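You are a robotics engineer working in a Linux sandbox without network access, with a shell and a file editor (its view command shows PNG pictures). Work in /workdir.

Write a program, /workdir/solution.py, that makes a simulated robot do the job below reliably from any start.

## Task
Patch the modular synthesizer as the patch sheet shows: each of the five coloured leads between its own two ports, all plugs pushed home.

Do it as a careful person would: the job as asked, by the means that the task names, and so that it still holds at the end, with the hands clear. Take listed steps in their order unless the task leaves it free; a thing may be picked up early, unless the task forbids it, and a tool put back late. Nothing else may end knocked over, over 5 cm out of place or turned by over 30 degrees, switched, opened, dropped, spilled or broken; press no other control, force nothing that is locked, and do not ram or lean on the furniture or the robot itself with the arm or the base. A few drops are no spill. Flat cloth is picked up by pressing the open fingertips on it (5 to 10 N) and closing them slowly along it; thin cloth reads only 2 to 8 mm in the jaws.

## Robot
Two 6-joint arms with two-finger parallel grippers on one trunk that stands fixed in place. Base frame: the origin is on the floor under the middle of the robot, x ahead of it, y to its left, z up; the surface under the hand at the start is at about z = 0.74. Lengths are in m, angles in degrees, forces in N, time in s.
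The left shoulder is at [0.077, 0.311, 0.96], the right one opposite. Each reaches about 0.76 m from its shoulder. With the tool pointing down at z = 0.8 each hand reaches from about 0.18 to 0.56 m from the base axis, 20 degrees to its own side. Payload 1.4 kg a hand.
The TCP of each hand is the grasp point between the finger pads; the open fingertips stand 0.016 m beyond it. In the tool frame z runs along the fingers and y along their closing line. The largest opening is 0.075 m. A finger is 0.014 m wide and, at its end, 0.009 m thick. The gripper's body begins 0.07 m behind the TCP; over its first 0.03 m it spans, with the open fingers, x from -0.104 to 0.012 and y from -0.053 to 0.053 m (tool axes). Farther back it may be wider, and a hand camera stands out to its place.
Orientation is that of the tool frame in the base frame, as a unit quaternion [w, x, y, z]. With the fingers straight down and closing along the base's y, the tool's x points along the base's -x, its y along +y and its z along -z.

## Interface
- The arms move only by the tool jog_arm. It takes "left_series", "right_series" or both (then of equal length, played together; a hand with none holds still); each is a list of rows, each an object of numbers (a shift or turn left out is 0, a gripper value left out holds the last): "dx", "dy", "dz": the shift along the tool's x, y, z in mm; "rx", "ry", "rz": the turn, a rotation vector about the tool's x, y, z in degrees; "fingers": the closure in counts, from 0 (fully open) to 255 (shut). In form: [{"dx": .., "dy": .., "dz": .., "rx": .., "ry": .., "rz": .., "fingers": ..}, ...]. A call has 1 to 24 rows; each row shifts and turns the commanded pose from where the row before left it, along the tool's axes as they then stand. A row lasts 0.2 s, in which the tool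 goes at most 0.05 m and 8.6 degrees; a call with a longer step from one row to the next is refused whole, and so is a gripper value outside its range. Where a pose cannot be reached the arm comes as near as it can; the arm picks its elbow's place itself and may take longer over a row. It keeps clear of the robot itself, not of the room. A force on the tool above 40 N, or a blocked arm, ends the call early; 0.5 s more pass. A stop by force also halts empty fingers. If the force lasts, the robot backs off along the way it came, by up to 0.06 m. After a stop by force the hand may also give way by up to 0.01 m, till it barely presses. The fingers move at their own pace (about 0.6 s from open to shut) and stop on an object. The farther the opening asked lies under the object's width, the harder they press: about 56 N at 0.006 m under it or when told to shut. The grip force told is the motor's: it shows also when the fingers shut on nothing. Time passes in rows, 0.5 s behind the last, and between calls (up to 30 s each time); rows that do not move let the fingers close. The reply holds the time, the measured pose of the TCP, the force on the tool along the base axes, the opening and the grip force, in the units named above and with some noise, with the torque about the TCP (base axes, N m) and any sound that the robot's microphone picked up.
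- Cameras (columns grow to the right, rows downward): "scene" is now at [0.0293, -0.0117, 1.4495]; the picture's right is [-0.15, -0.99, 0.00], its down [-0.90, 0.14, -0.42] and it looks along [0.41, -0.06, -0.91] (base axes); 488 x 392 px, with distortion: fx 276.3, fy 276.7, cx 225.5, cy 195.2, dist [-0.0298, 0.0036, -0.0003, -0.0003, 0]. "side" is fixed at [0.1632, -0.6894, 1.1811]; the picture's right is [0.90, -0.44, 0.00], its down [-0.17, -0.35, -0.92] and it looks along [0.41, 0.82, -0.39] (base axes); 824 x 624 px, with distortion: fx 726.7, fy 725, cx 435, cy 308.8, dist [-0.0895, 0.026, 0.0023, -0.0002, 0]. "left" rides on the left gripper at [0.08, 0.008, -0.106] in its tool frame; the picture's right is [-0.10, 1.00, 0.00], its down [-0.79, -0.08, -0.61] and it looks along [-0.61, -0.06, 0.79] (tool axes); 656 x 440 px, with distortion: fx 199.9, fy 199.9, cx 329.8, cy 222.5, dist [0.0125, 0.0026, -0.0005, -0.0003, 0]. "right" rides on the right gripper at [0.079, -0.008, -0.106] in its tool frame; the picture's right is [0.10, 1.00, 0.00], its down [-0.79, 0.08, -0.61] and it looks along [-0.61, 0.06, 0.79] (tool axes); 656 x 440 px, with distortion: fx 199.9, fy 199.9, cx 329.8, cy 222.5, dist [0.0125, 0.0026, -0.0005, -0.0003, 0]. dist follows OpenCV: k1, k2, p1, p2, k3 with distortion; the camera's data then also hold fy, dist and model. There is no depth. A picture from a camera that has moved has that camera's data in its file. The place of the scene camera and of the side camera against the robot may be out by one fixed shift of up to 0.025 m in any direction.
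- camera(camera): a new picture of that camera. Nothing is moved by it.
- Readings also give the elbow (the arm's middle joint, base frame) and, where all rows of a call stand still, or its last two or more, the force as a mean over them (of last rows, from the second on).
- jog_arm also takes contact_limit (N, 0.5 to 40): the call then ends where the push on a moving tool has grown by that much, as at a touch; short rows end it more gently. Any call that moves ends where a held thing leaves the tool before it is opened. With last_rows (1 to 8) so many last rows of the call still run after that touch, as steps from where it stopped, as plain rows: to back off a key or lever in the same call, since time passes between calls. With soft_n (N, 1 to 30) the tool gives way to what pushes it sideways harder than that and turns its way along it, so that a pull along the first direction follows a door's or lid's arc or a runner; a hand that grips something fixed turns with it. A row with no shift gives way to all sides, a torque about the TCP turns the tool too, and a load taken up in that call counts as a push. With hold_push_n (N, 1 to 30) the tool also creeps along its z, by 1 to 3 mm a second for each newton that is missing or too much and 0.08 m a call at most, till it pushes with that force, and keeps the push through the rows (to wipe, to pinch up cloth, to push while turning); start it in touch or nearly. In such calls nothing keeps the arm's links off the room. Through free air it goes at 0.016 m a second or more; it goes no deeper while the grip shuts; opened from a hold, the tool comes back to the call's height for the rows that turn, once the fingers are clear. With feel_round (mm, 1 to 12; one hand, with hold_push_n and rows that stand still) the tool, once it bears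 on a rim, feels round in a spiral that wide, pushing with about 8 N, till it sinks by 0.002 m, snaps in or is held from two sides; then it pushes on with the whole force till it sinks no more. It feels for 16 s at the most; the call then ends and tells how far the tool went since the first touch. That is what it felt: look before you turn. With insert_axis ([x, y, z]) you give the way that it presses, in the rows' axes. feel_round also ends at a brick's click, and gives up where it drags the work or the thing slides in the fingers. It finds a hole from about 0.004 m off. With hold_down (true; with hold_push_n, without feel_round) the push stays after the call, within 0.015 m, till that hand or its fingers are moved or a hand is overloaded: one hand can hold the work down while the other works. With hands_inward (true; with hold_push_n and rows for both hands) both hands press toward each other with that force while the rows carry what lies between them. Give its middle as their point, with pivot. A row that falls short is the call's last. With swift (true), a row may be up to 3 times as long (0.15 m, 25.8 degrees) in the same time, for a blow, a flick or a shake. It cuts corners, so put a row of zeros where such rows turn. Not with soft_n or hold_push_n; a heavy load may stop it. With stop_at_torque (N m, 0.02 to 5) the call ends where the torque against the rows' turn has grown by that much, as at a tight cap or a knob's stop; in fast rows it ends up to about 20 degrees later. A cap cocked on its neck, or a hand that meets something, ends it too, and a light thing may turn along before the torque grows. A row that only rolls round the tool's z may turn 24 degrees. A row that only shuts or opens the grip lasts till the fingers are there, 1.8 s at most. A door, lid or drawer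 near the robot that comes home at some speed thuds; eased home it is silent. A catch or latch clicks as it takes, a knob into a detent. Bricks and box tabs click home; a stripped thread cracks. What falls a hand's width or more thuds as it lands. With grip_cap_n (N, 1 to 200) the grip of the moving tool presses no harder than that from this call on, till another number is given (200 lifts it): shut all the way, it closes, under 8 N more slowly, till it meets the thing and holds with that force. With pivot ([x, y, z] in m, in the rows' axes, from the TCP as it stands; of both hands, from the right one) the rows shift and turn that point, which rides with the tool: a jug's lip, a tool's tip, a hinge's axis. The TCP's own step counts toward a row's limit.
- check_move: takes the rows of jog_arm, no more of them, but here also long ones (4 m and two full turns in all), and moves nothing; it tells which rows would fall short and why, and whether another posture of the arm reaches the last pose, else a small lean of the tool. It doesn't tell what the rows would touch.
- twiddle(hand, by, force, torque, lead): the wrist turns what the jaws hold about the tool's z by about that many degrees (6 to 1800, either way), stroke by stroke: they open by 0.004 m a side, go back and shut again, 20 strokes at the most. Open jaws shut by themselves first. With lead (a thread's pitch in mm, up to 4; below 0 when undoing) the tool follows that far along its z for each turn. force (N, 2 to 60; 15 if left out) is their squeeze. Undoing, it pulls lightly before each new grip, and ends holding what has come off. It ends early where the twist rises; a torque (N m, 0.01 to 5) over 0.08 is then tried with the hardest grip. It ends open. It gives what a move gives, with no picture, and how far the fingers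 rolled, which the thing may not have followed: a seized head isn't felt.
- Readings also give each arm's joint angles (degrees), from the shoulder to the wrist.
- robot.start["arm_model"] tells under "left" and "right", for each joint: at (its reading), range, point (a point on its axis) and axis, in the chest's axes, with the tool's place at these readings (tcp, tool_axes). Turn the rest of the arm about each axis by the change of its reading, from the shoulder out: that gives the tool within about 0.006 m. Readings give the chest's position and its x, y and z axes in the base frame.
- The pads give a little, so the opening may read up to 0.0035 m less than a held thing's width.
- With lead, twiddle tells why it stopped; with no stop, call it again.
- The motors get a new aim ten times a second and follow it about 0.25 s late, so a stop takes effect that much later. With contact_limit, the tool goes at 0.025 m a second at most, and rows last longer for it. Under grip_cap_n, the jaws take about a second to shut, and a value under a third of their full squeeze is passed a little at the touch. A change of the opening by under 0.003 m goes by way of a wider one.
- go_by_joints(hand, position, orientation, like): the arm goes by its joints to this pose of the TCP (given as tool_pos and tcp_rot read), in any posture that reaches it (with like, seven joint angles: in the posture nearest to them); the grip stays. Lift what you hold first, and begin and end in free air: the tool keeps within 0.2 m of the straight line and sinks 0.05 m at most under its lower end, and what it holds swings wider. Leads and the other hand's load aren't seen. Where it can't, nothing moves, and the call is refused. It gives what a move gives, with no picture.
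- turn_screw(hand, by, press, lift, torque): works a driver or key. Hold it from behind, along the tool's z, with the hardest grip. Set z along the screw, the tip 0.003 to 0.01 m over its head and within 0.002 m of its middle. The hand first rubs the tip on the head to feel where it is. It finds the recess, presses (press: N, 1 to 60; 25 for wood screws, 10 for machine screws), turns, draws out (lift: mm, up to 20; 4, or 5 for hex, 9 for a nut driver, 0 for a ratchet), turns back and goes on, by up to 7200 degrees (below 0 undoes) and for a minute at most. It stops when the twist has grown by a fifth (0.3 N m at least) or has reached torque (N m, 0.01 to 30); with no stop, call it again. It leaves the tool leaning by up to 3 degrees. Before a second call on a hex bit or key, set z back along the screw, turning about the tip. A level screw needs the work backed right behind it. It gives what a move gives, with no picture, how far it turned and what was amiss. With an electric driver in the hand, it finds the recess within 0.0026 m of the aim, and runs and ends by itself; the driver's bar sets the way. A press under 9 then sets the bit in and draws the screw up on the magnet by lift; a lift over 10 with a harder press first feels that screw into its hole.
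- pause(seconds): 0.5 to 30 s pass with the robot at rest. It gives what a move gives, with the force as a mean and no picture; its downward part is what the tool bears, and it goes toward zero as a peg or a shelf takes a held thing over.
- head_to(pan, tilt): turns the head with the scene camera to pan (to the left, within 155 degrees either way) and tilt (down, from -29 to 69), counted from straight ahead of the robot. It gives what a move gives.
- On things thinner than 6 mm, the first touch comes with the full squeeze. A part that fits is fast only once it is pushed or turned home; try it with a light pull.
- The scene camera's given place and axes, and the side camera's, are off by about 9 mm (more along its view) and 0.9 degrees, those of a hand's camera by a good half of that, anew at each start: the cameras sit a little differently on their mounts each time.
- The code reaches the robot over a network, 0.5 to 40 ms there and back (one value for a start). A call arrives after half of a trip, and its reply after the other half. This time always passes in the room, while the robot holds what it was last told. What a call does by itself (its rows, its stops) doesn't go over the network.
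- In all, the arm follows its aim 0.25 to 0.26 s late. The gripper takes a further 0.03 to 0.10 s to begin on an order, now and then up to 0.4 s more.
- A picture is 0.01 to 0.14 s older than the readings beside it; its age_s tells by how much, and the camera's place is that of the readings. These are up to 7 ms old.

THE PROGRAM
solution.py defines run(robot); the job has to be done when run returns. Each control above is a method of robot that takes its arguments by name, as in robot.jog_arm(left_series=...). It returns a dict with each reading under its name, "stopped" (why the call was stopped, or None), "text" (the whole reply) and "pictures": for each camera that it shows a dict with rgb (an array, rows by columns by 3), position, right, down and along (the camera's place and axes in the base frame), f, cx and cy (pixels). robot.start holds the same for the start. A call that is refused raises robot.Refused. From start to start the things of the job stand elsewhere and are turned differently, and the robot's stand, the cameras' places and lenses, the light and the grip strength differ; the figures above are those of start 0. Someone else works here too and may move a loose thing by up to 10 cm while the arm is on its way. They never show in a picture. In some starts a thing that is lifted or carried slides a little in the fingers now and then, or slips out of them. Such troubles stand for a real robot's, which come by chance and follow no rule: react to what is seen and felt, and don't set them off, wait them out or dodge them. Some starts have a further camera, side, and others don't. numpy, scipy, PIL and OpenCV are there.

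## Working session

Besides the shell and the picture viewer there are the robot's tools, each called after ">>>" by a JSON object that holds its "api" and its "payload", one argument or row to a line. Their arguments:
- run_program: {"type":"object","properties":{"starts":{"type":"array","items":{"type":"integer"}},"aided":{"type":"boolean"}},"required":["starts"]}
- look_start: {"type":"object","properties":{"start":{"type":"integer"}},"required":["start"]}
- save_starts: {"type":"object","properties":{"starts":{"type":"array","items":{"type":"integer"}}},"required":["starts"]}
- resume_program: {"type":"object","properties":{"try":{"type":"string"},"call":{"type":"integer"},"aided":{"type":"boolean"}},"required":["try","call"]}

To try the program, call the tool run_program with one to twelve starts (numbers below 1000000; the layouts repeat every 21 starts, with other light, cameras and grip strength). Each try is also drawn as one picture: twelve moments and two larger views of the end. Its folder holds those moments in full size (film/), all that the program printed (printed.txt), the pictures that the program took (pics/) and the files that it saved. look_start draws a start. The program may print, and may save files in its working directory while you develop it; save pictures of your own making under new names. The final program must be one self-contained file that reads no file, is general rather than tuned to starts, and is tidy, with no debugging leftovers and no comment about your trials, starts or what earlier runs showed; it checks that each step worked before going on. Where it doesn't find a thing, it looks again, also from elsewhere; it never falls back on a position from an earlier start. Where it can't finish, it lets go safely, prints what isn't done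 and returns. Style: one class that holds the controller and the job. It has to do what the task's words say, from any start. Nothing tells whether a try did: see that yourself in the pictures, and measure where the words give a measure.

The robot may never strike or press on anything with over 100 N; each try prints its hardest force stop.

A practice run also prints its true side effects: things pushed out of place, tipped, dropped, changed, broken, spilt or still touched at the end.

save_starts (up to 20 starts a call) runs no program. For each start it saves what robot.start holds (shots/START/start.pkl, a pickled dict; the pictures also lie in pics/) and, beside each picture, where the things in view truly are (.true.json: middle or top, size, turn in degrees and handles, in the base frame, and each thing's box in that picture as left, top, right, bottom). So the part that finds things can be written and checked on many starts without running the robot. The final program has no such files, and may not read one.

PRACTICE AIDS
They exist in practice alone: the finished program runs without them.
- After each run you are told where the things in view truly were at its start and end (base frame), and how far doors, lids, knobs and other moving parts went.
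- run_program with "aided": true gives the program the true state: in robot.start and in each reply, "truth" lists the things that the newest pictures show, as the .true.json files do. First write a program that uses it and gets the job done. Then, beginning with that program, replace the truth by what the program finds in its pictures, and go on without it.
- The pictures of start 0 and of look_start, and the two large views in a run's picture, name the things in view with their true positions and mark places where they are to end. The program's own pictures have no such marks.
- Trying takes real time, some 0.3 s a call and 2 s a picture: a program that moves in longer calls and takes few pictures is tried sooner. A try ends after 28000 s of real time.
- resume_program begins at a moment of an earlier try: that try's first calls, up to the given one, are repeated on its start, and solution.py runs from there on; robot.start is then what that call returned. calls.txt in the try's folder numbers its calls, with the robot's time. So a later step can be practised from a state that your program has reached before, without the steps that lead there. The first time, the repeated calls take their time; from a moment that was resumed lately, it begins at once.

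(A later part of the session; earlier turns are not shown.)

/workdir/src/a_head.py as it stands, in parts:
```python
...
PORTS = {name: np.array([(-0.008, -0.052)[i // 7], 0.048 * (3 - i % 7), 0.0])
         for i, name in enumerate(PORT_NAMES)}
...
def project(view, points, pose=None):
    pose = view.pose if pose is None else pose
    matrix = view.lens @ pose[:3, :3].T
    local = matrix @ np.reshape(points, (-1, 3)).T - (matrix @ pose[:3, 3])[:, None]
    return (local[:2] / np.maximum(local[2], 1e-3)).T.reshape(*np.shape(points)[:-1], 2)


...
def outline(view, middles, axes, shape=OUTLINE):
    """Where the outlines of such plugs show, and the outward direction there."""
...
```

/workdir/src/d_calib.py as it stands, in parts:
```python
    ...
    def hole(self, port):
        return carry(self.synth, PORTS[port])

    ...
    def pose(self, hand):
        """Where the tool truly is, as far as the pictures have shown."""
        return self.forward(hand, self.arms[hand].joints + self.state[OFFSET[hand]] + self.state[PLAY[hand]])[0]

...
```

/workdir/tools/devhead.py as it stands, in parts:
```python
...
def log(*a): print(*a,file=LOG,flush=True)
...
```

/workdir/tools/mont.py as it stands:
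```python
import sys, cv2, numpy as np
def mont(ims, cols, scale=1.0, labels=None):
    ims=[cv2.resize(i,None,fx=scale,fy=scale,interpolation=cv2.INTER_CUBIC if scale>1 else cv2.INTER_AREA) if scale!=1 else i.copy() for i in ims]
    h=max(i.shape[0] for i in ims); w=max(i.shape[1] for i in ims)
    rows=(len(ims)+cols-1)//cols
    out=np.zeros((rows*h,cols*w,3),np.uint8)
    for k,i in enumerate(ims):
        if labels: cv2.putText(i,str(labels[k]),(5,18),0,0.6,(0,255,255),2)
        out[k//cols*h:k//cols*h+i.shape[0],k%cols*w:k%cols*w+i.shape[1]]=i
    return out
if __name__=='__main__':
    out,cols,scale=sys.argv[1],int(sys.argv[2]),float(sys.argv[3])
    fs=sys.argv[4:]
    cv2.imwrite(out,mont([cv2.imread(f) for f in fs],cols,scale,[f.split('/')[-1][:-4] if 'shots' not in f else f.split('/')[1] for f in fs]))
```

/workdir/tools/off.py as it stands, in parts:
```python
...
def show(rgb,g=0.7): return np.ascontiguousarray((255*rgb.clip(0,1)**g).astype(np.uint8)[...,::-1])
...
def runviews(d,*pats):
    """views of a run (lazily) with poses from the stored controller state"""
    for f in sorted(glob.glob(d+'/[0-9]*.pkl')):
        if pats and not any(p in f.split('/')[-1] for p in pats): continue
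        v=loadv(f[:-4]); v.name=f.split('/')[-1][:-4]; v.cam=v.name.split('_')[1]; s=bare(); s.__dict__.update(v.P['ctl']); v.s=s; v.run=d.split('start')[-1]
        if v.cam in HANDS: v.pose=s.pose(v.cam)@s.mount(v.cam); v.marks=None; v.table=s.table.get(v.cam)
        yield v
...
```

>>> {"api": "run_program", "payload": {
  "starts": [43,50,54,56,58,63,66,68],
  "aided": true
}}

```text
start 43: the program ran to its end; ended at 919 s after 502 calls; force stops 0; side effects: ms white lead b is still touched; ms white lead is still touched; picture: runs/034_start43/film.png
truly, at the start (base frame, m): red synth lead middle [0.304, -0.059, 0.743]; red plug middle [0.4, -0.043, 0.746], turned -93.0 degrees; red plug middle [0.398, -0.085, 0.746], turned -93.0 degrees; yellow synth lead middle [0.39, 0.304, 0.743]; yellow plug middle [0.488, 0.304, 0.746], turned -103.0 degrees; yellow plug middle [0.479, 0.263, 0.746], turned -103.0 degrees; green synth lead middle [0.453, -0.21, 0.743]; green plug middle [0.551, -0.203, 0.746], turned -98.0 degrees; green plug middle [0.545, -0.245, 0.746], turned -98.0 degrees; blue synth lead middle [0.302, 0.119, 0.743]; blue plug middle [0.395, 0.149, 0.746], turned -84.0 degrees; blue plug middle [0.399, 0.108, 0.746], turned -84.0 degrees; white synth lead middle [0.279, 0.039, 0.743]; white plug middle [0.371, 0.073, 0.746], turned -82.0 degrees; white plug middle [0.377, 0.031, 0.746], turned -82.0 degrees; brown mailer left front ear middle [0.304, -0.418, 0.741], turned to -0.0 degrees (shut 90.0, open 0.0)
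truly, at the end (base frame, m): red synth lead middle [0.579, 0.163, 0.822]; red plug middle [0.538, 0.192, 0.802], turned 148.0 degrees; red plug middle [0.542, 0.144, 0.802], turned 96.0 degrees; yellow synth lead middle [0.532, 0.097, 0.886]; yellow plug middle [0.504, 0.045, 0.802], turned 31.0 degrees; yellow plug middle [0.498, 0.141, 0.802], turned 57.0 degrees; green synth lead middle [0.595, 0.075, 0.87]; green plug middle [0.548, 0.048, 0.802], turned 122.0 degrees; green plug middle [0.545, 0.096, 0.802], turned 149.0 degrees; blue synth lead middle [0.302, 0.119, 0.743]; blue plug middle [0.395, 0.149, 0.746], turned -84.0 degrees; blue plug middle [0.4, 0.103, 0.746], turned -88.0 degrees; white synth lead middle [0.386, -0.008, 1.025]; white plug middle [0.387, -0.028, 0.865], turned -56.0 degrees; white plug middle [0.412, 0.008, 1.181], turned 125.0 degrees; modular synthesizer middle [0.556, 0.048, 0.766], turned -86.0 degrees
truly, parts that move: brown mailer left front ear turns from 90 (shut) to 0 (open) degrees: -0 at the start, -0 to -0 on the way, -0 at the end; brown mailer left inner wall turns from 90 (shut) to 0 (open) degrees: -0 at the start, -0 to -0 on the way, -0 at the end
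solution.py:1229: RuntimeWarning: invalid value encountered in arccos
  return f"{((P[:3,3]-c)*1000@np.c_[f,np.cross(Z,f),Z]).round(1)} tilt {np.degrees(np.arccos(-P[2,2])):.0f}/{np.degrees(np.arccos(-a[2])):.0f}"
Trying again: the white plug did not find ENVELOPE OUT.
Trying again: the dangling white plug was not found at rest.
6 918.9

start 50: the program ran to its end; ended at 421 s after 269 calls; force stops 0; side effects: ms yellow lead a is still touched; ms yellow lead b is still touched; picture: runs/034_start50/film.png
truly, at the start (base frame, m): red synth lead middle [0.318, -0.165, 0.744]; red plug middle [0.408, -0.123, 0.746], turned -76.0 degrees; red plug middle [0.412, -0.158, 0.746], turned -72.0 degrees; yellow synth lead middle [0.303, 0.088, 0.744]; yellow plug middle [0.386, 0.127, 0.746], turned -77.0 degrees; yellow plug middle [0.398, 0.113, 0.746], turned -67.0 degrees; green synth lead middle [0.325, -0.211, 0.744]; green plug middle [0.423, -0.219, 0.746], turned -104.0 degrees; green plug middle [0.409, -0.258, 0.746], turned -108.0 degrees; blue synth lead middle [0.315, 0.036, 0.744]; blue plug middle [0.406, 0.034, 0.746], turned -105.0 degrees; blue plug middle [0.413, 0.009, 0.746], turned -97.0 degrees; white synth lead middle [0.295, -0.064, 0.743]; white plug middle [0.391, -0.047, 0.746], turned -92.0 degrees; white plug middle [0.389, -0.089, 0.746], turned -92.0 degrees; short block middle [0.385, 0.268, 0.767], turned -86.0 degrees
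truly, at the end (base frame, m): red synth lead middle [0.578, 0.048, 0.821]; red plug middle [0.54, 0.077, 0.802], turned 149.0 degrees; red plug middle [0.542, 0.029, 0.802], turned 116.0 degrees; yellow synth lead middle [0.306, 0.092, 0.744]; yellow plug middle [0.39, 0.127, 0.746], turned -76.0 degrees; yellow plug middle [0.4, 0.119, 0.746], turned -77.0 degrees; green synth lead middle [0.567, -0.039, 0.89]; green plug middle [0.545, -0.019, 0.802], turned 151.0 degrees; green plug middle [0.547, -0.067, 0.802], turned 94.0 degrees; blue synth lead middle [0.316, 0.039, 0.744]; blue plug middle [0.409, 0.036, 0.746], turned -105.0 degrees; blue plug middle [0.411, 0.021, 0.746], turned -87.0 degrees; white synth lead middle [0.295, -0.064, 0.743]; white plug middle [0.391, -0.047, 0.746], turned -92.0 degrees; white plug middle [0.389, -0.089, 0.746], turned -92.0 degrees; short block middle [0.385, 0.268, 0.767], turned -86.0 degrees
truly, parts that move: brown mailer left inner wall turns from 90 (shut) to 0 (open) degrees: -0 at the start, -0 to -0 on the way, -0 at the end
Trying again: the left hand missed the plug.
Trying again: the left hand missed the plug.
4 420.8

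start 54: the program ran to its end; ended at 683 s after 379 calls; force stops 0; side effects: ms white lead a is still touched; ms white lead is still touched; picture: runs/034_start54/film.png
truly, at the start (base frame, m): red synth lead middle [0.318, -0.114, 0.744]; red plug middle [0.411, -0.093, 0.746], turned -88.0 degrees; red plug middle [0.413, -0.135, 0.746], turned -88.0 degrees; yellow synth lead middle [0.384, 0.201, 0.743]; yellow plug middle [0.468, 0.251, 0.746], turned -72.0 degrees; yellow plug middle [0.481, 0.211, 0.746], turned -72.0 degrees; green synth lead middle [0.226, -0.086, 0.742]; green plug middle [0.318, -0.054, 0.746], turned -83.0 degrees; green plug middle [0.323, -0.096, 0.746], turned -83.0 degrees; blue synth lead middle [0.306, 0.099, 0.743]; blue plug middle [0.402, 0.115, 0.746], turned -93.0 degrees; blue plug middle [0.4, 0.073, 0.746], turned -93.0 degrees; white synth lead middle [0.301, -0.027, 0.743]; white plug middle [0.391, 0.008, 0.746], turned -79.0 degrees; white plug middle [0.399, -0.033, 0.746], turned -79.0 degrees; low block middle [0.305, 0.318, 0.755], turned -94.0 degrees
truly, at the end (base frame, m): red synth lead middle [0.574, 0.087, 0.88]; red plug middle [0.535, 0.061, 0.802], turned 122.0 degrees; red plug middle [0.534, 0.109, 0.802], turned 147.0 degrees; yellow synth lead middle [0.522, 0.016, 0.886]; yellow plug middle [0.491, -0.035, 0.802], turned 29.0 degrees; yellow plug middle [0.491, 0.061, 0.802], turned 61.0 degrees; green synth lead middle [0.579, -0.01, 0.876]; green plug middle [0.535, -0.035, 0.802], turned 121.0 degrees; green plug middle [0.535, 0.013, 0.802], turned 148.0 degrees; blue synth lead middle [0.306, 0.099, 0.743]; blue plug middle [0.402, 0.115, 0.746], turned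 -93.0 degrees; blue plug middle [0.4, 0.072, 0.746], turned -95.0 degrees; white synth lead middle [0.356, -0.043, 0.976]; white plug middle [0.335, -0.075, 1.059], turned -75.0 degrees; white plug middle [0.367, -0.04, 0.825], turned -41.0 degrees; modular synthesizer middle [0.543, -0.035, 0.766], turned -90.0 degrees
truly, parts that move: brown mailer left inner wall turns from 90 (shut) to 0 (open) degrees: -0 at the start, -0 to -0 on the way, -0 at the end
Trying again: the white plug did not find ENVELOPE OUT.
Trying again: the left hand missed the plug.
6 683.1

start 56: the program ran to its end; ended at 809 s after 483 calls; force stops 0; side effects: none; picture: runs/034_start56/film.png
truly, at the start (base frame, m): red synth lead middle [0.299, -0.079, 0.744]; red plug middle [0.387, -0.081, 0.746], turned -109.0 degrees; red plug middle [0.395, -0.119, 0.746], turned -104.0 degrees; yellow synth lead middle [0.352, 0.184, 0.743]; yellow plug middle [0.444, 0.215, 0.746], turned -84.0 degrees; yellow plug middle [0.449, 0.174, 0.746], turned -84.0 degrees; green synth lead middle [0.278, -0.193, 0.743]; green plug middle [0.369, -0.158, 0.746], turned -81.0 degrees; green plug middle [0.376, -0.199, 0.746], turned -81.0 degrees; blue synth lead middle [0.254, 0.029, 0.743]; blue plug middle [0.352, 0.036, 0.746], turned -98.0 degrees; blue plug middle [0.345, -0.01, 0.746], turned -102.0 degrees; white synth lead middle [0.315, -0.024, 0.744]; white plug middle [0.416, 0.003, 0.746], turned -85.0 degrees; white plug middle [0.405, -0.035, 0.746], turned -81.0 degrees; short block middle [0.385, 0.318, 0.767], turned -86.0 degrees
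truly, at the end (base frame, m): red synth lead middle [0.577, 0.067, 0.822]; red plug middle [0.542, 0.102, 0.802], turned 136.0 degrees; red plug middle [0.544, 0.054, 0.802], turned 106.0 degrees; yellow synth lead middle [0.534, 0.009, 0.886]; yellow plug middle [0.506, -0.044, 0.802], turned 30.0 degrees; yellow plug middle [0.501, 0.052, 0.802], turned 62.0 degrees; green synth lead middle [0.596, -0.013, 0.872]; green plug middle [0.55, -0.042, 0.802], turned 119.0 degrees; green plug middle [0.547, 0.006, 0.802], turned 148.0 degrees; blue synth lead middle [0.559, -0.143, 0.854]; blue plug middle [0.508, -0.092, 0.802], turned 149.0 degrees; blue plug middle [0.514, -0.188, 0.802], turned -47.0 degrees; white synth lead middle [0.582, -0.151, 0.839]; white plug middle [0.511, -0.14, 0.802], turned 147.0 degrees; white plug middle [0.558, -0.186, 0.802], turned -46.0 degrees; short block middle [0.385, 0.318, 0.767], turned -86.0 degrees
truly, parts that move: brown mailer left inner wall turns from 90 (shut) to 0 (open) degrees: -0 at the start, -0 to -0 on the way, -0 at the end
solution.py:1229: RuntimeWarning: invalid value encountered in arccos
  return f"{((P[:3,3]-c)*1000@np.c_[f,np.cross(Z,f),Z]).round(1)} tilt {np.degrees(np.arccos(-P[2,2])):.0f}/{np.degrees(np.arccos(-a[2])):.0f}"
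Trying again: the white plug did not find ENVELOPE OUT.
10 809.3

start 58: the program ran to its end; ended at 532 s after 291 calls; force stops 1, the hardest at 44 N; side effects: ms white lead a is still touched; picture: runs/034_start58/film.png
truly, at the start (base frame, m): red synth lead middle [0.32, -0.117, 0.743]; red plug middle [0.408, -0.077, 0.746], turned -78.0 degrees; red plug middle [0.417, -0.118, 0.746], turned -78.0 degrees; yellow synth lead middle [0.301, 0.229, 0.743]; yellow plug middle [0.398, 0.216, 0.746], turned -110.0 degrees; yellow plug middle [0.384, 0.176, 0.746], turned -110.0 degrees; green synth lead middle [0.425, -0.264, 0.743]; green plug middle [0.515, -0.224, 0.746], turned -79.0 degrees; green plug middle [0.523, -0.265, 0.746], turned -79.0 degrees; blue synth lead middle [0.306, 0.053, 0.744]; blue plug middle [0.385, 0.108, 0.746], turned -66.0 degrees; blue plug middle [0.397, 0.087, 0.746], turned -60.0 degrees; white synth lead middle [0.293, 0.012, 0.744]; white plug middle [0.388, 0.005, 0.746], turned -108.0 degrees; white plug middle [0.381, -0.035, 0.746], turned -107.0 degrees; low block middle [0.305, 0.318, 0.755], turned -94.0 degrees
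truly, at the end (base frame, m): red synth lead middle [0.573, 0.118, 0.885]; red plug middle [0.539, 0.094, 0.802], turned 77.0 degrees; red plug middle [0.537, 0.142, 0.802], turned 146.0 degrees; yellow synth lead middle [0.523, 0.049, 0.888]; yellow plug middle [0.499, -0.004, 0.802], turned 28.0 degrees; yellow plug middle [0.495, 0.092, 0.802], turned 70.0 degrees; green synth lead middle [0.583, 0.024, 0.88]; green plug middle [0.544, -0.002, 0.802], turned 120.0 degrees; green plug middle [0.541, 0.046, 0.802], turned 147.0 degrees; blue synth lead middle [0.377, 0.008, 0.743]; blue plug middle [0.388, 0.106, 0.746], turned -17.0 degrees; blue plug middle [0.413, 0.094, 0.746], turned -8.0 degrees; white synth lead middle [0.358, 0.025, 0.968]; white plug middle [0.333, 0.06, 1.06], turned 123.0 degrees; white plug middle [0.369, 0.007, 0.8], turned 119.0 degrees; modular synthesizer middle [0.552, -0.001, 0.766], turned -87.0 degrees
truly, parts that move: brown mailer left inner wall turns from 90 (shut) to 0 (open) degrees: -0 at the start, -0 to -0 on the way, -0 at the end
6 532.1

start 63: the program ran to its end; ended at 608 s after 367 calls; force stops 0; side effects: ms white lead a is still touched; ms white lead b is still touched; ms white lead is still touched; picture: runs/034_start63/film.png
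truly, at the start (base frame, m): red synth lead middle [0.291, -0.078, 0.744]; red plug middle [0.389, -0.08, 0.746], turned -101.0 degrees; red plug middle [0.374, -0.133, 0.746], turned -112.0 degrees; yellow synth lead middle [0.287, 0.204, 0.743]; yellow plug middle [0.384, 0.219, 0.746], turned -94.0 degrees; yellow plug middle [0.381, 0.177, 0.746], turned -94.0 degrees; green synth lead middle [0.431, -0.277, 0.743]; green plug middle [0.517, -0.23, 0.746], turned -74.0 degrees; green plug middle [0.529, -0.27, 0.746], turned -74.0 degrees; blue synth lead middle [0.294, 0.107, 0.743]; blue plug middle [0.391, 0.108, 0.746], turned -101.0 degrees; blue plug middle [0.383, 0.067, 0.746], turned -101.0 degrees; white synth lead middle [0.316, -0.049, 0.743]; white plug middle [0.39, 0.016, 0.746], turned -62.0 degrees; white plug middle [0.411, -0.021, 0.746], turned -61.0 degrees; low block middle [0.305, 0.318, 0.755], turned -94.0 degrees
truly, at the end (base frame, m): red synth lead middle [0.584, 0.143, 0.883]; red plug middle [0.547, 0.118, 0.802], turned 99.0 degrees; red plug middle [0.548, 0.166, 0.802], turned 149.0 degrees; yellow synth lead middle [0.522, 0.051, 0.829]; yellow plug middle [0.503, 0.119, 0.802], turned 71.0 degrees; yellow plug middle [0.5, 0.024, 0.802], turned 35.0 degrees; green synth lead middle [0.589, 0.049, 0.877]; green plug middle [0.545, 0.022, 0.802], turned 122.0 degrees; green plug middle [0.546, 0.071, 0.802], turned 148.0 degrees; blue synth lead middle [0.294, 0.107, 0.743]; blue plug middle [0.391, 0.108, 0.746], turned -101.0 degrees; blue plug middle [0.383, 0.067, 0.746], turned -101.0 degrees; white synth lead middle [0.47, -0.137, 0.959]; white plug middle [0.469, -0.079, 0.87], turned 10.0 degrees; white plug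 middle [0.475, -0.248, 0.899], turned 119.0 degrees; modular synthesizer middle [0.553, 0.022, 0.766], turned -91.0 degrees
truly, parts that move: brown mailer left inner wall turns from 90 (shut) to 0 (open) degrees: -0 at the start, -0 to -0 on the way, -0 at the end
Trying again: the left hand missed the plug.
Trying again: the left hand missed the plug.
6 606.3

start 66: the program ran to its end; ended at 683 s after 404 calls; force stops 0; side effects: none; picture: runs/034_start66/film.png
truly, at the start (base frame, m): red synth lead middle [0.306, 0.024, 0.743]; red plug middle [0.402, 0.037, 0.746], turned -95.0 degrees; red plug middle [0.399, -0.005, 0.746], turned -95.0 degrees; yellow synth lead middle [0.297, 0.285, 0.743]; yellow plug middle [0.387, 0.323, 0.746], turned -79.0 degrees; yellow plug middle [0.395, 0.282, 0.746], turned -79.0 degrees; green synth lead middle [0.308, -0.074, 0.743]; green plug middle [0.406, -0.082, 0.746], turned -107.0 degrees; green plug middle [0.393, -0.122, 0.746], turned -107.0 degrees; blue synth lead middle [0.306, 0.188, 0.743]; blue plug middle [0.402, 0.207, 0.746], turned -91.0 degrees; blue plug middle [0.401, 0.165, 0.746], turned -91.0 degrees; white synth lead middle [0.297, 0.093, 0.743]; white plug middle [0.393, 0.115, 0.746], turned -89.0 degrees; white plug middle [0.393, 0.073, 0.746], turned -89.0 degrees; low block middle [0.305, 0.418, 0.755], turned -94.0 degrees
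truly, at the end (base frame, m): red synth lead middle [0.581, 0.174, 0.823]; red plug middle [0.539, 0.2, 0.802], turned 85.0 degrees; red plug middle [0.54, 0.152, 0.802], turned 27.0 degrees; yellow synth lead middle [0.525, 0.078, 0.842]; yellow plug middle [0.496, 0.15, 0.802], turned 72.0 degrees; yellow plug middle [0.5, 0.054, 0.802], turned 28.0 degrees; green synth lead middle [0.583, 0.075, 0.823]; green plug middle [0.542, 0.104, 0.801], turned 146.0 degrees; green plug middle [0.544, 0.056, 0.802], turned 96.0 degrees; blue synth lead middle [0.496, -0.065, 0.822]; blue plug middle [0.502, 0.006, 0.802], turned 61.0 degrees; blue plug middle [0.506, -0.09, 0.802], turned 33.0 degrees; white synth lead middle [0.521, -0.087, 0.818]; white plug middle [0.504, -0.042, 0.802], turned 54.0 degrees; white plug middle [0.55, -0.088, 0.802], turned 31.0 degrees; brown mailer left inner wall middle [0.385, -0.289, 0.741], turned to -0.0 degrees (shut 90.0, open 0.0)
truly, parts that move: brown mailer left inner wall turns from 90 (shut) to 0 (open) degrees: -0 at the start, -0 to -0 on the way, -0 at the end; brown mailer left front ear turns from 90 (shut) to 0 (open) degrees: -0 at the start, -0 to -0 on the way, -0 at the end; brown mailer left wall top turns from 90 (shut) to 0 (open) degrees: -0 at the start, -0 to -0 on the way, -0 at the end
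10 683.0

start 68: the program ran to its end; ended at 661 s after 381 calls; force stops 0; side effects: none; picture: runs/034_start68/film.png
truly, at the start (base frame, m): red synth lead middle [0.308, -0.126, 0.743]; red plug middle [0.4, -0.094, 0.746], turned -83.0 degrees; red plug middle [0.405, -0.136, 0.746], turned -83.0 degrees; yellow synth lead middle [0.301, 0.159, 0.743]; yellow plug middle [0.386, 0.208, 0.746], turned -72.0 degrees; yellow plug middle [0.398, 0.168, 0.746], turned -72.0 degrees; green synth lead middle [0.337, -0.245, 0.743]; green plug middle [0.428, -0.207, 0.746], turned -80.0 degrees; green plug middle [0.435, -0.248, 0.746], turned -80.0 degrees; blue synth lead middle [0.299, 0.087, 0.743]; blue plug middle [0.394, 0.112, 0.746], turned -87.0 degrees; blue plug middle [0.396, 0.07, 0.746], turned -87.0 degrees; white synth lead middle [0.318, -0.022, 0.743]; white plug middle [0.401, 0.03, 0.746], turned -71.0 degrees; white plug middle [0.415, -0.01, 0.746], turned -71.0 degrees; brown mailer left front ear middle [0.304, -0.468, 0.741], turned to -0.0 degrees (shut 90.0, open 0.0)
truly, at the end (base frame, m): red synth lead middle [0.58, 0.11, 0.822]; red plug middle [0.542, 0.14, 0.802], turned 145.0 degrees; red plug middle [0.543, 0.092, 0.802], turned 101.0 degrees; yellow synth lead middle [0.524, 0.05, 0.889]; yellow plug middle [0.502, -0.005, 0.802], turned 30.0 degrees; yellow plug middle [0.499, 0.091, 0.802], turned 87.0 degrees; green synth lead middle [0.586, 0.021, 0.881]; green plug middle [0.546, -0.004, 0.802], turned 120.0 degrees; green plug middle [0.545, 0.045, 0.803], turned 146.0 degrees; blue synth lead middle [0.527, -0.094, 0.891]; blue plug middle [0.506, -0.149, 0.802], turned 30.0 degrees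; blue plug middle [0.504, -0.053, 0.802], turned 85.0 degrees; white synth lead middle [0.562, -0.135, 0.828]; white plug middle [0.505, -0.101, 0.802], turned 80.0 degrees; white plug middle [0.55, -0.148, 0.802], turned 34.0 degrees; short block middle [0.385, 0.318, 0.767], turned -86.0 degrees
truly, parts that move: brown mailer left front ear turns from 90 (shut) to 0 (open) degrees: -0 at the start, -0 to -0 on the way, -0 at the end; brown mailer left inner wall turns from 90 (shut) to 0 (open) degrees: -0 at the start, -0 to -0 on the way, -0 at the end; brown mailer left wall top turns from 90 (shut) to 0 (open) degrees: -0 at the start, -0 to -0 on the way, -0 at the end
10 661.3
```

```bash
cd /workdir; cp -r src /workdir/src_034
cat > lw.sh <<'E'
# sh lw.sh RUN_startN fromPattern [maxchars] [grep-out]
sed -n "/$2/,\$p" /workdir/runs/$1/log.txt | grep -v "${4:-look\|settle\|press}" | sed 's/np.float64//g; s/\[ */[/g; s/== advance [a-z]* /==/; s/\.\([] ]\)/\1/g; s/_left_/L/; s/_right_/R/; s/ tilt / t/g;s/ moved / m/; s/ err / /' | cut -c1-110 | tr '\n' '|' | tr -s ' ' | cut -c1-${3:-2500}; echo
E
for s in 43 54 58; do echo "# $s"; sh lw.sh 034_start$s "advance white" 2600; done
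```

```text
# 43
==253 403.5|lying 067L255 [('[-0.4 -1 -0.5] t90/90', 0.76), ('[-0.5 -1.2 -0.5] t90/90', 0.78)]|lying 068R256 [('[0.1 -0.2 -0.6] t90/90', 0.64), ('[-0.5 -0.1 -0.5] t90/90', 0.71)]|chosen ('left', 0, 20) [362 71] 7|refind 069L259 [0.64] m0.3 [-0.3 -0.8 -0.5] t90/90|grasp left 0.0097 [3.7 0 12.3] -69.8|==263 440.9|hanging 071R269 0.39 [-2 4 -3] [1.3 1.5 0.8] t6/3|refind 072R271 [0.45] m0.9 [1 -0.6 0.6] t5/3|grasp right 0.0097 [3.5 -0 12.1] 61.9|==274 466.1|==278 483.8|hanging 074L284 0.2 [-49 9 31] [-41.8 63.6 47 ] t23/11|hanging 075L286 0.3 [31 -69 -19] [20.5 -77.7 -2.1] t21/4|hanging 076L288 0.55 [10 5 -17] [1.2 -1.5 0.4] t4/4|refind 077L290 [0.61] m3.2 [0 -0.7 2.9] t4/4|grasp left 0.0096 [3.3 0 13.1] 60.0|==293 513.8|refind 079R297 [0.32 0.16] m2.4 [-7.4 -0.9 -1.6] t13/0|held left [1.6 0.3 14.3] 59.7|refind 079R297 [0.29 0.13] m7.2 [0 -1.6 7 ] t3/2|held right [3.2 0.2 11.6] 61.9|refind 080L299 [0.33] m1.2 [-2 -1.1 0.7] t4/1|held left [1.7 0.2 14.1] 59.7|refind 081L301 [0.41] m1.4 [-2.7 -1.6 -1 ] t4/1|held left [1.9 0.1 14.4] 59.7|hole left False 6|refind 082L316 [0.47] m1.0 [-1.8 -0.5 0.4] t1/5|held left [1.4 -0.1 14.2] 59.8|hole left False 6|refind 083L331 [0.46] m0.7 [-1.2 -0.3 0.1] t1/7|held left [1.5 -0.3 13.8] 59.8|hole left False 6|SETBACK 344 the white plug did not find ENVELOPE OUT|==350 608.9| > 352 heard: thud|==353 614.4|hanging 087L359 0.55 [6 1 -6] [0.2 -0.7 0.2] t24/24|refind 088L361 [0.53] m1.8 [-0.9 0.5 0.7] t24/24|grasp left 0.01 [6.1 0 11.8] 52.6|hanging 089L371 0.43 [2 6 -2] [-4.6 14.2 6.4] t17/25|refind 090L373 [0.32] m6.7 [-11 -2.2 4.3] t24/24|hanging 091L376 0.54 [6 -5 -6] [-0 -0.2 2.4] t24/24|refind 092L378 [0.53] m0.8 [-0.4 -0.1 1.9] t23/24|grasp left 0.0102 [2.8 0 12.5] 53.0|hanging 093L388 0.52 [6 -5 -6] [-1.1 4.5 1.8] t24/25|refind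 094L390 [0.53] m0.8 [-0.5 -0.2 0.6] t24/25|grasp left 0.0102 [3.5 0 12.9] 51.7|hanging 095L399 0.59 [7 -10 -7] [0 -0.8 1 ] t26/25|refind 096L401 [0.59] m3.9 [3.8 -1.1 3 ] t25/24|grasp left 0.0103 [3.4 -0 13.4] 50.7|hanging 097L409 0.57 [8 -11 -7] [1 -1.1 0.6] t25/25|refind 098L411 [0.58] m4.1 [4.6 -0.9 3.1] t24/24|grasp left 0.0101 [4.8 0 12.6] 52.1|hanging 099L420 0.52 [8 -12 -8] [0.2 -2 0.1] t26/25|refind 100L422 [0.61] m4.6 [5.7 -1.2 3.3] t25/24|grasp left 0.0101 [2.3 0 13.2] 49.7|hanging 101L432 0.59 [8 -12 -7] [-0.2 -1 0.6] t25/25|refind 102L434 [0.54] m4.2 [4.4 -2 3.1] t24/24|grasp left 0.0102 [2.6 0 12.9] 51.3|hanging 103L442 0.57 [8 -11 -7] [-0.3 -0.1 1 ] t25/25|refind 104L444 [0.64] m4.2 [3.9 -0.8 2.8] t24/24|grasp left 0.0099 [3 -0 12.9] 51.2|hanging 105L452 0.47 [8 -11 -7] [1.4 -2.3 0.7] t

# 54
==233 373.5|lying 063L235 [('[-1 0.4 -0.6] t90/90', 0.8), ('[-1.3 0.3 -0.5] t90/90', 0.77)]|lying 064R236 [('[-0.7 1.5 -0.5] t90/90', 0.81), ('[-3.5 0.7 -0.5] t90/90', 0.73)]|chosen ('right', 0, 20) [427 -69] -37|refind 065R239 [0.7] m0.3 [-1.1 0.7 -0.6] t90/90|grasp right 0.0098 [1 0 15.5] -70.1|==246 429.4|hanging 067L253 0.63 [-1 3 3] [-0.8 0.4 0.7] t23/21|refind 068L255 [0.49] m1.4 [-2.1 -0.2 0.5] t23/21|grasp left 0.0094 [3.6 0 12.5] 60.1|==257 453.8|==261 471.2|hanging 070R267 0.55 [-9 -9 -18] [0.7 1.9 0.6] t1/1|refind 071R269 [0.51] m2.6 [-0.2 2.1 0.5] t1/1|grasp right 0.0098 [2.6 -0 12 ] 59.4|==271 489.3|refind 073R275 [0.3 0.15] m1.6 [-5.5 0.2 1 ] t6/1|held left [3.2 -0.3 12.6] 59.5|refind 073R275 [0.3 0.33] m2.4 [-0.5 0.7 2.4] t5/2|held right [0.7 0.5 12.8] 59.7|refind 074L277 [0.42] m0.8 [-3.2 -1.3 0.5] t4/1|held left [3 -0.3 12.1] 59.5|refind 075L279 [0.4] m0.5 [-3.5 -1.1 0.2] t4/1|held left [3.3 -0.3 11.6] 59.5|hole left False 6|refind 076L294 [0.39] m0.6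 [-3.8 -1 1.1] t5/1|held left [3.3 -0.3 11.4] 59.5|hole left False 6|refind 077L309 [0.39] m0.6 [-4.4 -1 0.4] t4/1|held left [3.3 -0.3 11.2] 59.5|hole left False 6|SETBACK 322 the white plug did not find ENVELOPE OUT|==328 584.8|==331 591.1|hanging 081L337 0.26 [-1 61 38] [9.3 55.5 25.1] t11/40|hanging 082L339 0.25 [8 58 33] [18.8 52.1 20.5] t10/40|hanging 083L341 0.34 [15 -12 9] [26.9 -15.8 -4.5] t33/40|refind 084L343 [0.4] m7.4 [30.2 -2.6 -6.3] t32/40|hanging 085L346 0.51 [-11 6 13] [0.2 -0.3 0.2] t39/40|refind 086L348 [0.62] m1.7 [-1.3 0.4 0 ] t41/40|SETBACK 352 the left hand missed the plug|==360 643.2|hanging 090L366 0.29 [3 -76 -4] [13.9 -81.8 -16.3] t7/39|hanging 091L368 0.27 [-4 45 35] [7 39.5 23.2] t10/39|hanging 092L370 0.33 [12 -9 7] [23.1 -15 -4.7] t40/39|hanging 093L372 0.55 [-11 5 12] [0.7 -0.9 -0.1] t38/39|refind 094L374 [0.63] m1.5 [-0.4 -0.3 0.3] t39/39|SETBACK 377 the left hand missed the plug|d} hand missed the plug")|<run_path>.Setback: the left hand missed the plug||During handling of the above exception, another exception occurred:||Traceback (most recent call last):| File "solution.py", line 1265, in run| s.patch(col); s.snap('side','done'+col); s.snap('scene','done'+col)| ~~~~~~~^^^^^| File "solution.py", line 1174, in patch| self.advance(colour)| ~~~~~~~~~~~~^^^^^^^^| File "solution.py", line 1239, in advance| if s.setbacks>=s.most_setbacks: raise SystemError('setbacks')| ^^^^^^^^^^^^^^^^^^^^^^^^^^^^^|SystemError: setbacks||

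# 58
==239 383.6|lying 063L241 [('[-0.8 -0.6 -0.5] t90/90', 0.72), ('[0.6 -0.5 -0.6] t90/90', 0.69)]|lying 064R242 [('[-0.4 0.6 -0.5] t90/90', 0.81), ('[0.9 0.6 -0.5] t90/90', 0.77)]|chosen ('right', 0, 20) [390 -29] -15|refind 065R245 [0.65] m0.3 [0.4 -0.1 -0.6] t90/90|grasp right 0.0097 [-0.5 0 12.6] -70.5|==250 447.3|hanging 067L257 0.36 [47 -21 -33] [40.8 -31.8 -26.6] t16/4|refind 068L259 [0.24] m8.9 [47.1 8.2 -22.6] t18/4|hanging 069L262 0.61 [6 9 -5] [0.4 -0.9 0.8] t5/4|refind 070L264 [0.55] m2.0 [-1 -0.3 0.8] t5/4|grasp left 0.01 [1.9 -0 10.5] 61.6|==269 482.5|==273 500.2|hanging 072R279 0.39 [25 -30 40] [-61.8 -26.8 42.5] t11/21|refind 073R281 [0.38] m6.6 [22.3 -133.2 41.8] t17/19|hanging 074R284 0.0 None -| > 285 right hand out of reach, approached as far as the arm can: row 7 (row 7: the arm would meet the robot'|hanging 075R287 0.35 [-37 12 27] [-47.6 19.8 45 ] t26/5| > 288 right hand out of reach, approached as far as the arm can: row 1 (row 1: the arm would meet the robot'|refind 076R290 [0.4] m5.5 [-19.9 45.1 50.3] t29/5| STOP 291 stopped in row 3 (right hand): the force on the tool passed its limit at 44 N (the readings are fro| ~~~~~~~~~~^^^^^^^^^^^^^^^^^^^^^^^^^^^^^^^^^^^^^^^^^^^^^^^^^^^^^^^^^^^^^| File "solution.py", line 929, in catch| self.move(**{hand: back})| ~~~~~~~~~^^^^^^^^^^^^^^^^| File "solution.py", line 513, in move| if not self.play(paths, fingers):| ~~~~~~~~~^^^^^^^^^^^^^^^^| File "solution.py", line 455, in play| reply = self.robot.jog_arm(**{hand + "_series": rows for hand, rows in series.items()})| File "solution.py", line 1192, in g| if s.stops>=s.most: raise SystemError('stops')| ^^^^^^^^^^^^^^^^^^^^^^^^^^|SystemError: stops||
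```

View /workdir/runs/034_start66/film.png

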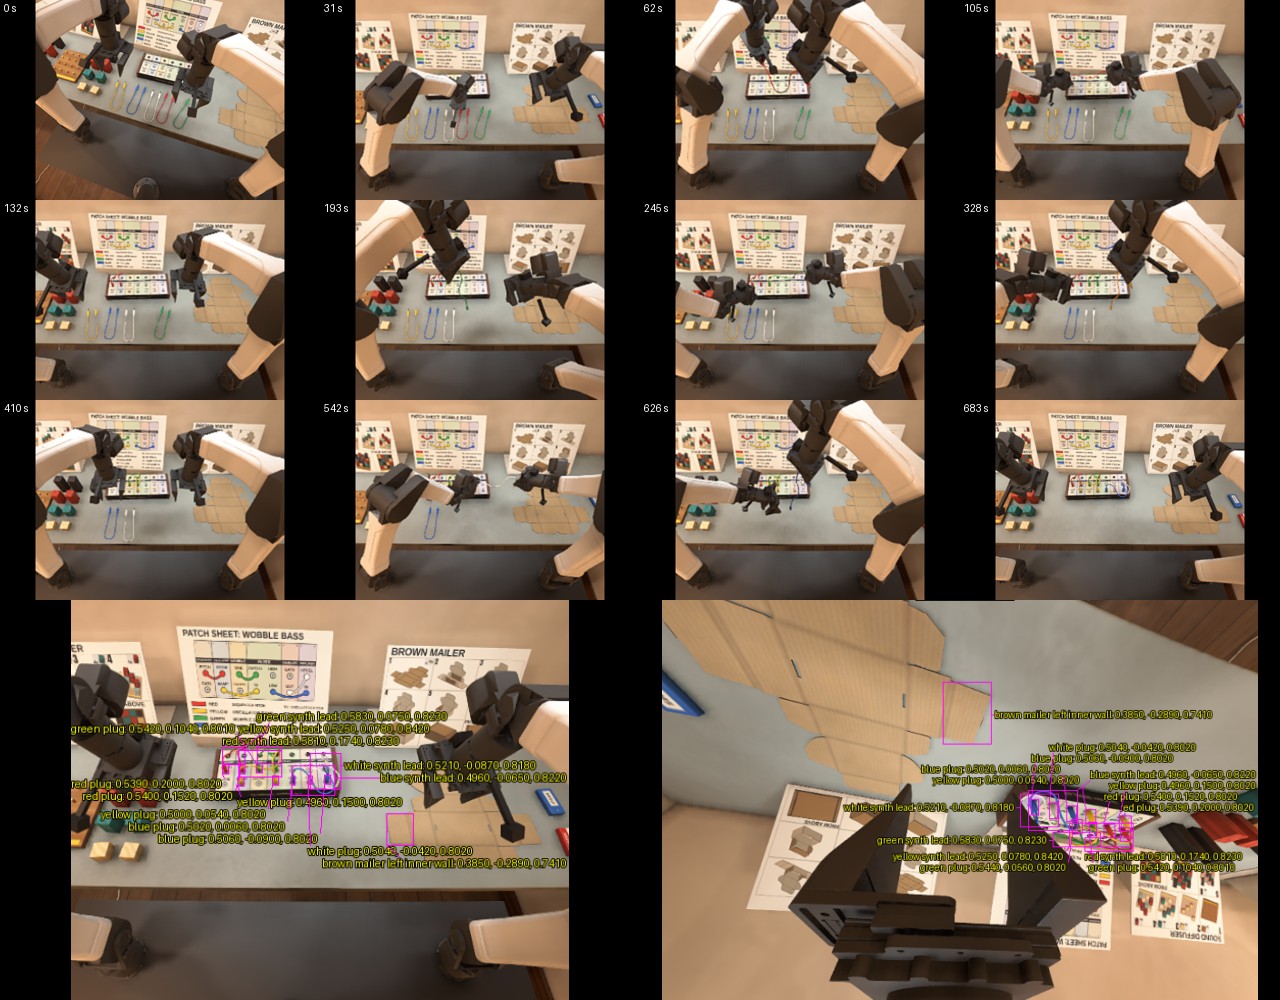

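```bash
cd /workdir; for s in 43 54 56; do echo "# $s"; sed -n '/advance white/,$p' runs/034_start$s/log.txt | grep "press\|hole\|look 0[78]" | sed 's/\[ */[/; s/press//' | tr -s ' ' | tr '\n' '|' | cut -c1-1100; echo; done; for s in 43 50 54 56 58 63 66 68; do echo -n "$s: "; grep "^hole" runs/034_start$s/log.txt | awk '{printf "%s%s%s ", substr($2,1,1), substr($3,1,1), $4}'; echo; done
d=runs/034_start54; python - <<'E'
import sys; sys.path.insert(0,'/workdir/tools')
from off import *
ims=[]
for d,ns in (('034_start54',('075_','076_')),('034_start43',('081_','082_'))):
  for v in runviews('runs/'+d,*ns):
    s=v.s; im=cv2.resize(show(v.rgb)[100:280,230:430],None,fx=4,fy=4,interpolation=cv2.INTER_CUBIC)
    P=s.pose('left')@s.arms['left'].held.pose
    for p in outline(v,P[:3,3],P[:3,2])[0]: cv2.circle(im,tuple(((p-(230,100)+.5)*4).astype(int).tolist()),2,(0,255,0),-1)
    for n in PORTS: cv2.circle(im,tuple(((project(v,s.hole(n))-(230,100)+.5)*4).astype(int).tolist()),3,(0,0,255),-1)
    ims.append(im[::-1,::-1])
cv2.imwrite('v/a.png',mont(ims,2))
E
```

```text
# 43
 look 070_right_267 16 4.1 [-0.8 0.8 0.3]| look 071_right_269 27 0.7 [-0.3 -0.3 0.3]| look 072_right_271 25 3.5 [-0.5 0.7 -0.6]| look 073_left_282 21 1.0 [0.1 0.7 -0.3]| look 074_left_284 29 0.7 [-0.3 0.1 -1. ]| look 075_left_286 23 1.7 [-0.9 -1. -0.6]| look 076_left_288 29 2.3 [0. -0. -0.7]| look 077_left_290 None -1.0 [0. 0. 0.]| look 078_left_296 27 1.8 [-0.7 0.3 -0.2]| look 079_right_297 25 0.3 [-0. -0.1 0.1]| look 080_left_299 18 2.3 [-1.3 0.2 -3. ]| look 081_left_301 18 3.8 [-1.2 -0.5 -2.5]| 8 [2.1 3.2 0.2]| 8 [7.3 2.8 -0.1]| 8 [4.4 -0.1 0.1]| 8 [3.8 2.2 0.4]| 8 [2.4 3.6 -0.1]| 8 [2.6 3.5 0. ]| 0 [5.1 6.3 3.3]|hole left False 6| look 082_left_316 18 4.8 [-0.8 0.1 -3.9]| 8 [2.1 4.5 -0.5]| 8 [6.4 5.2 0.2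]| 8 [3.5 4.7 0.2]| 8 [5.6 2.6 -0.1]| 8 [3.6 4.2 0. ]| 8 [2.5 4.7 0.1]| 0 [9.6 7.3 7.9]|hole left False 6| look 083_left_331 18 3.6 [-0.5 0.7 -3.6]| 8 [2. 4.5 -0.9]| 8 [5. 4.3 -0.4]| 8 [4.8 3.5 -0.3]| 8 [5.3 2.8 0.1]| 8 [2.9 4. -0.2]| 8 [8.5 2.8 -0.4]| 0 [13.1 7.2 5.5]|hole left False 6| look 086_left_357 19 1.2 [0.7 0.8 -0.2]| look 087_left_359 28 0.2 [-0.3 0. -0.5]| look 088_lef

# 54
 look 070_right_267 27 0.6 [0.5 -0.1 -0.5]| look 071_right_269 None -1.0 [0. 0. 0.]| look 072_left_274 24 0.8 [-0.5 0.5 -0.4]| look 073_right_275 26 2.9 [-0.9 -0.6 0.2]| look 074_left_277 18 4.9 [0.1 0.5 -3.2]| look 075_left_279 18 2.9 [0.5 0.7 -2.5]| 8 [3. -1.1 -0.6]| 8 [6.8 -0.5 -0.4]| 8 [6.1 -4.1 -0.1]| 8 [5.5 -3.6 -0.2]| 8 [3.6 0.1 -0.5]| 8 [4.8 -0.9 -0.1]| 0 [10.5 1.1 6.2]|hole left False 6| look 076_left_294 18 6.5 [-0.7 -0.4 -3.6]| 8 [3.2 -0.5 -1.1]| 8 [6.8 -2.6 -0.8]| 8 [5.2 -2.6 -0.3]| 8 [5.8 -3. 0.2]| 8 [6.2 -0.6 -0.5]| 8 [7.8 -0.7 -0.1]| 0 [13.7 0.5 6. ]|hole left False 6| look 077_left_309 18 5.0 [-0.1 0.4 -3.4]| 8 [6. -0. -1.2]| 8 [8.5 -0.4 -1. ]| 8 [6.3 -1.5 -0.6]| 8 [6.8 -3.1 -0.5]| 8 [7.4 -0. -0.8]| 8 [5.8 -0.2 -0.5]| 0 [11.1 2.5 6.3]|hole left False 6| look 080_left_335 19 2.3 [0.1 0.4 -0.1]| look 081_left_337 30 1.0 [0.4 0.7 -1.1]| look 082_left_339 25 2.3 [-0.9 -1.1 -0.4]| look 083_left_341 23 0.7 [0.3 0.8 -0.4]| look 084_left_343 None -1.0 [0. 0. 0.]| look 085_left_346 20 2.9 [-1.7 -0.7 0.2]| look 086_left_348 20 0.5 [0.1 1. -0.6]| look 089_left_364 19 1.9 [-1.4 -

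# 56
 look 073_left_268 17 1.8 [1.7 -0.9 0.8]| look 074_right_269 19 3.8 [2.6 1.3 -0.4]| look 075_left_272 21 2.6 [0.3 1. -1. ]| look 076_right_284 10 5.4 [-1. -0.3 -0. ]| look 077_right_286 28 1.5 [0.7 -0.4 -0.6]| look 078_right_288 16 3.4 [0.3 -2.1 -0.8]| look 079_left_301 14 0.8 [0.5 1. -0.6]| look 080_left_303 27 1.4 [-0.2 0.2 -0.1]| look 081_left_305 None -1.0 [0. 0. 0.]| look 082_left_313 20 5.9 [-0.7 1. 0.2]| look 083_right_314 27 2.1 [-0.9 -0.6 -0.1]| look 084_left_316 18 6.3 [0. 0.6 -3.8]| look 085_left_318 18 6.0 [-1.1 -0.5 -3.5]| 8 [6.3 3.2 0.9]| 8 [9.7 3. 0.8]| 8 [10. 1.8 1. ]| 8 [9.6 0.9 1.1]| 8 [6.4 1.9 1.1]| 8 [8.9 2. 0.9]| 0 [13.2 5.2 4.1]|hole left False 6| look 086_left_333 18 7.5 [0.9 1.4 -4.2]| 8 [5.5 4.3 -0.9]| 8 [9.3 3.4 -0.1]| 8 [12.4 1.8 0.4]| 8 [10.7 0.6 0.6]| 8 [8.2 2.2 0.4]| 8 [10.4 1.9 1.1]| 0 [14.2 6. 3.6]|hole left False 6| look 087_left_348 18 7.2 [0.6 1.4 -4.2]| 8 [8.4 2.3 -0.3]| 8 [11. 1.6 0.3]| 8 [11.1 0.5 0.7]| 8 [11.7 0. 0.6]| 8 [11. 0.1 0.8]| 8 [9.9 0.7 0.3]| 0 [15.8 2.1 6.9]|hole left False 6| 8 [-3.1 -1.6 -7.1]|hole left True 1| 11 [-3.4 -0.8 -13.9]|

43: lT1 rT1 lT4 rT1 lT6 rT1 lF6 lF6 lF6 
50: lT1 rT6 lT1 rT2 
54: lT1 rT2 lT1 rT3 lT2 rT1 lF6 lF6 lF6 
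56: lT1 rT4 lT1 rT2 lT1 rT1 lF6 lF6 lF6 lT1 rT1 lT1 rT1 
58: lT1 rT1 lT2 rT1 lT6 rT1 
63: lT1 rT1 lT1 rF6 rT2 lT6 rT1 lT1 
66: lT1 rT1 lT2 rT2 lT1 rT1 lT1 rT1 lT1 rT1 
68: lT1 rT1 lT1 rT1 lT1 rT1 lT1 rT1 lT6 rT1 
```

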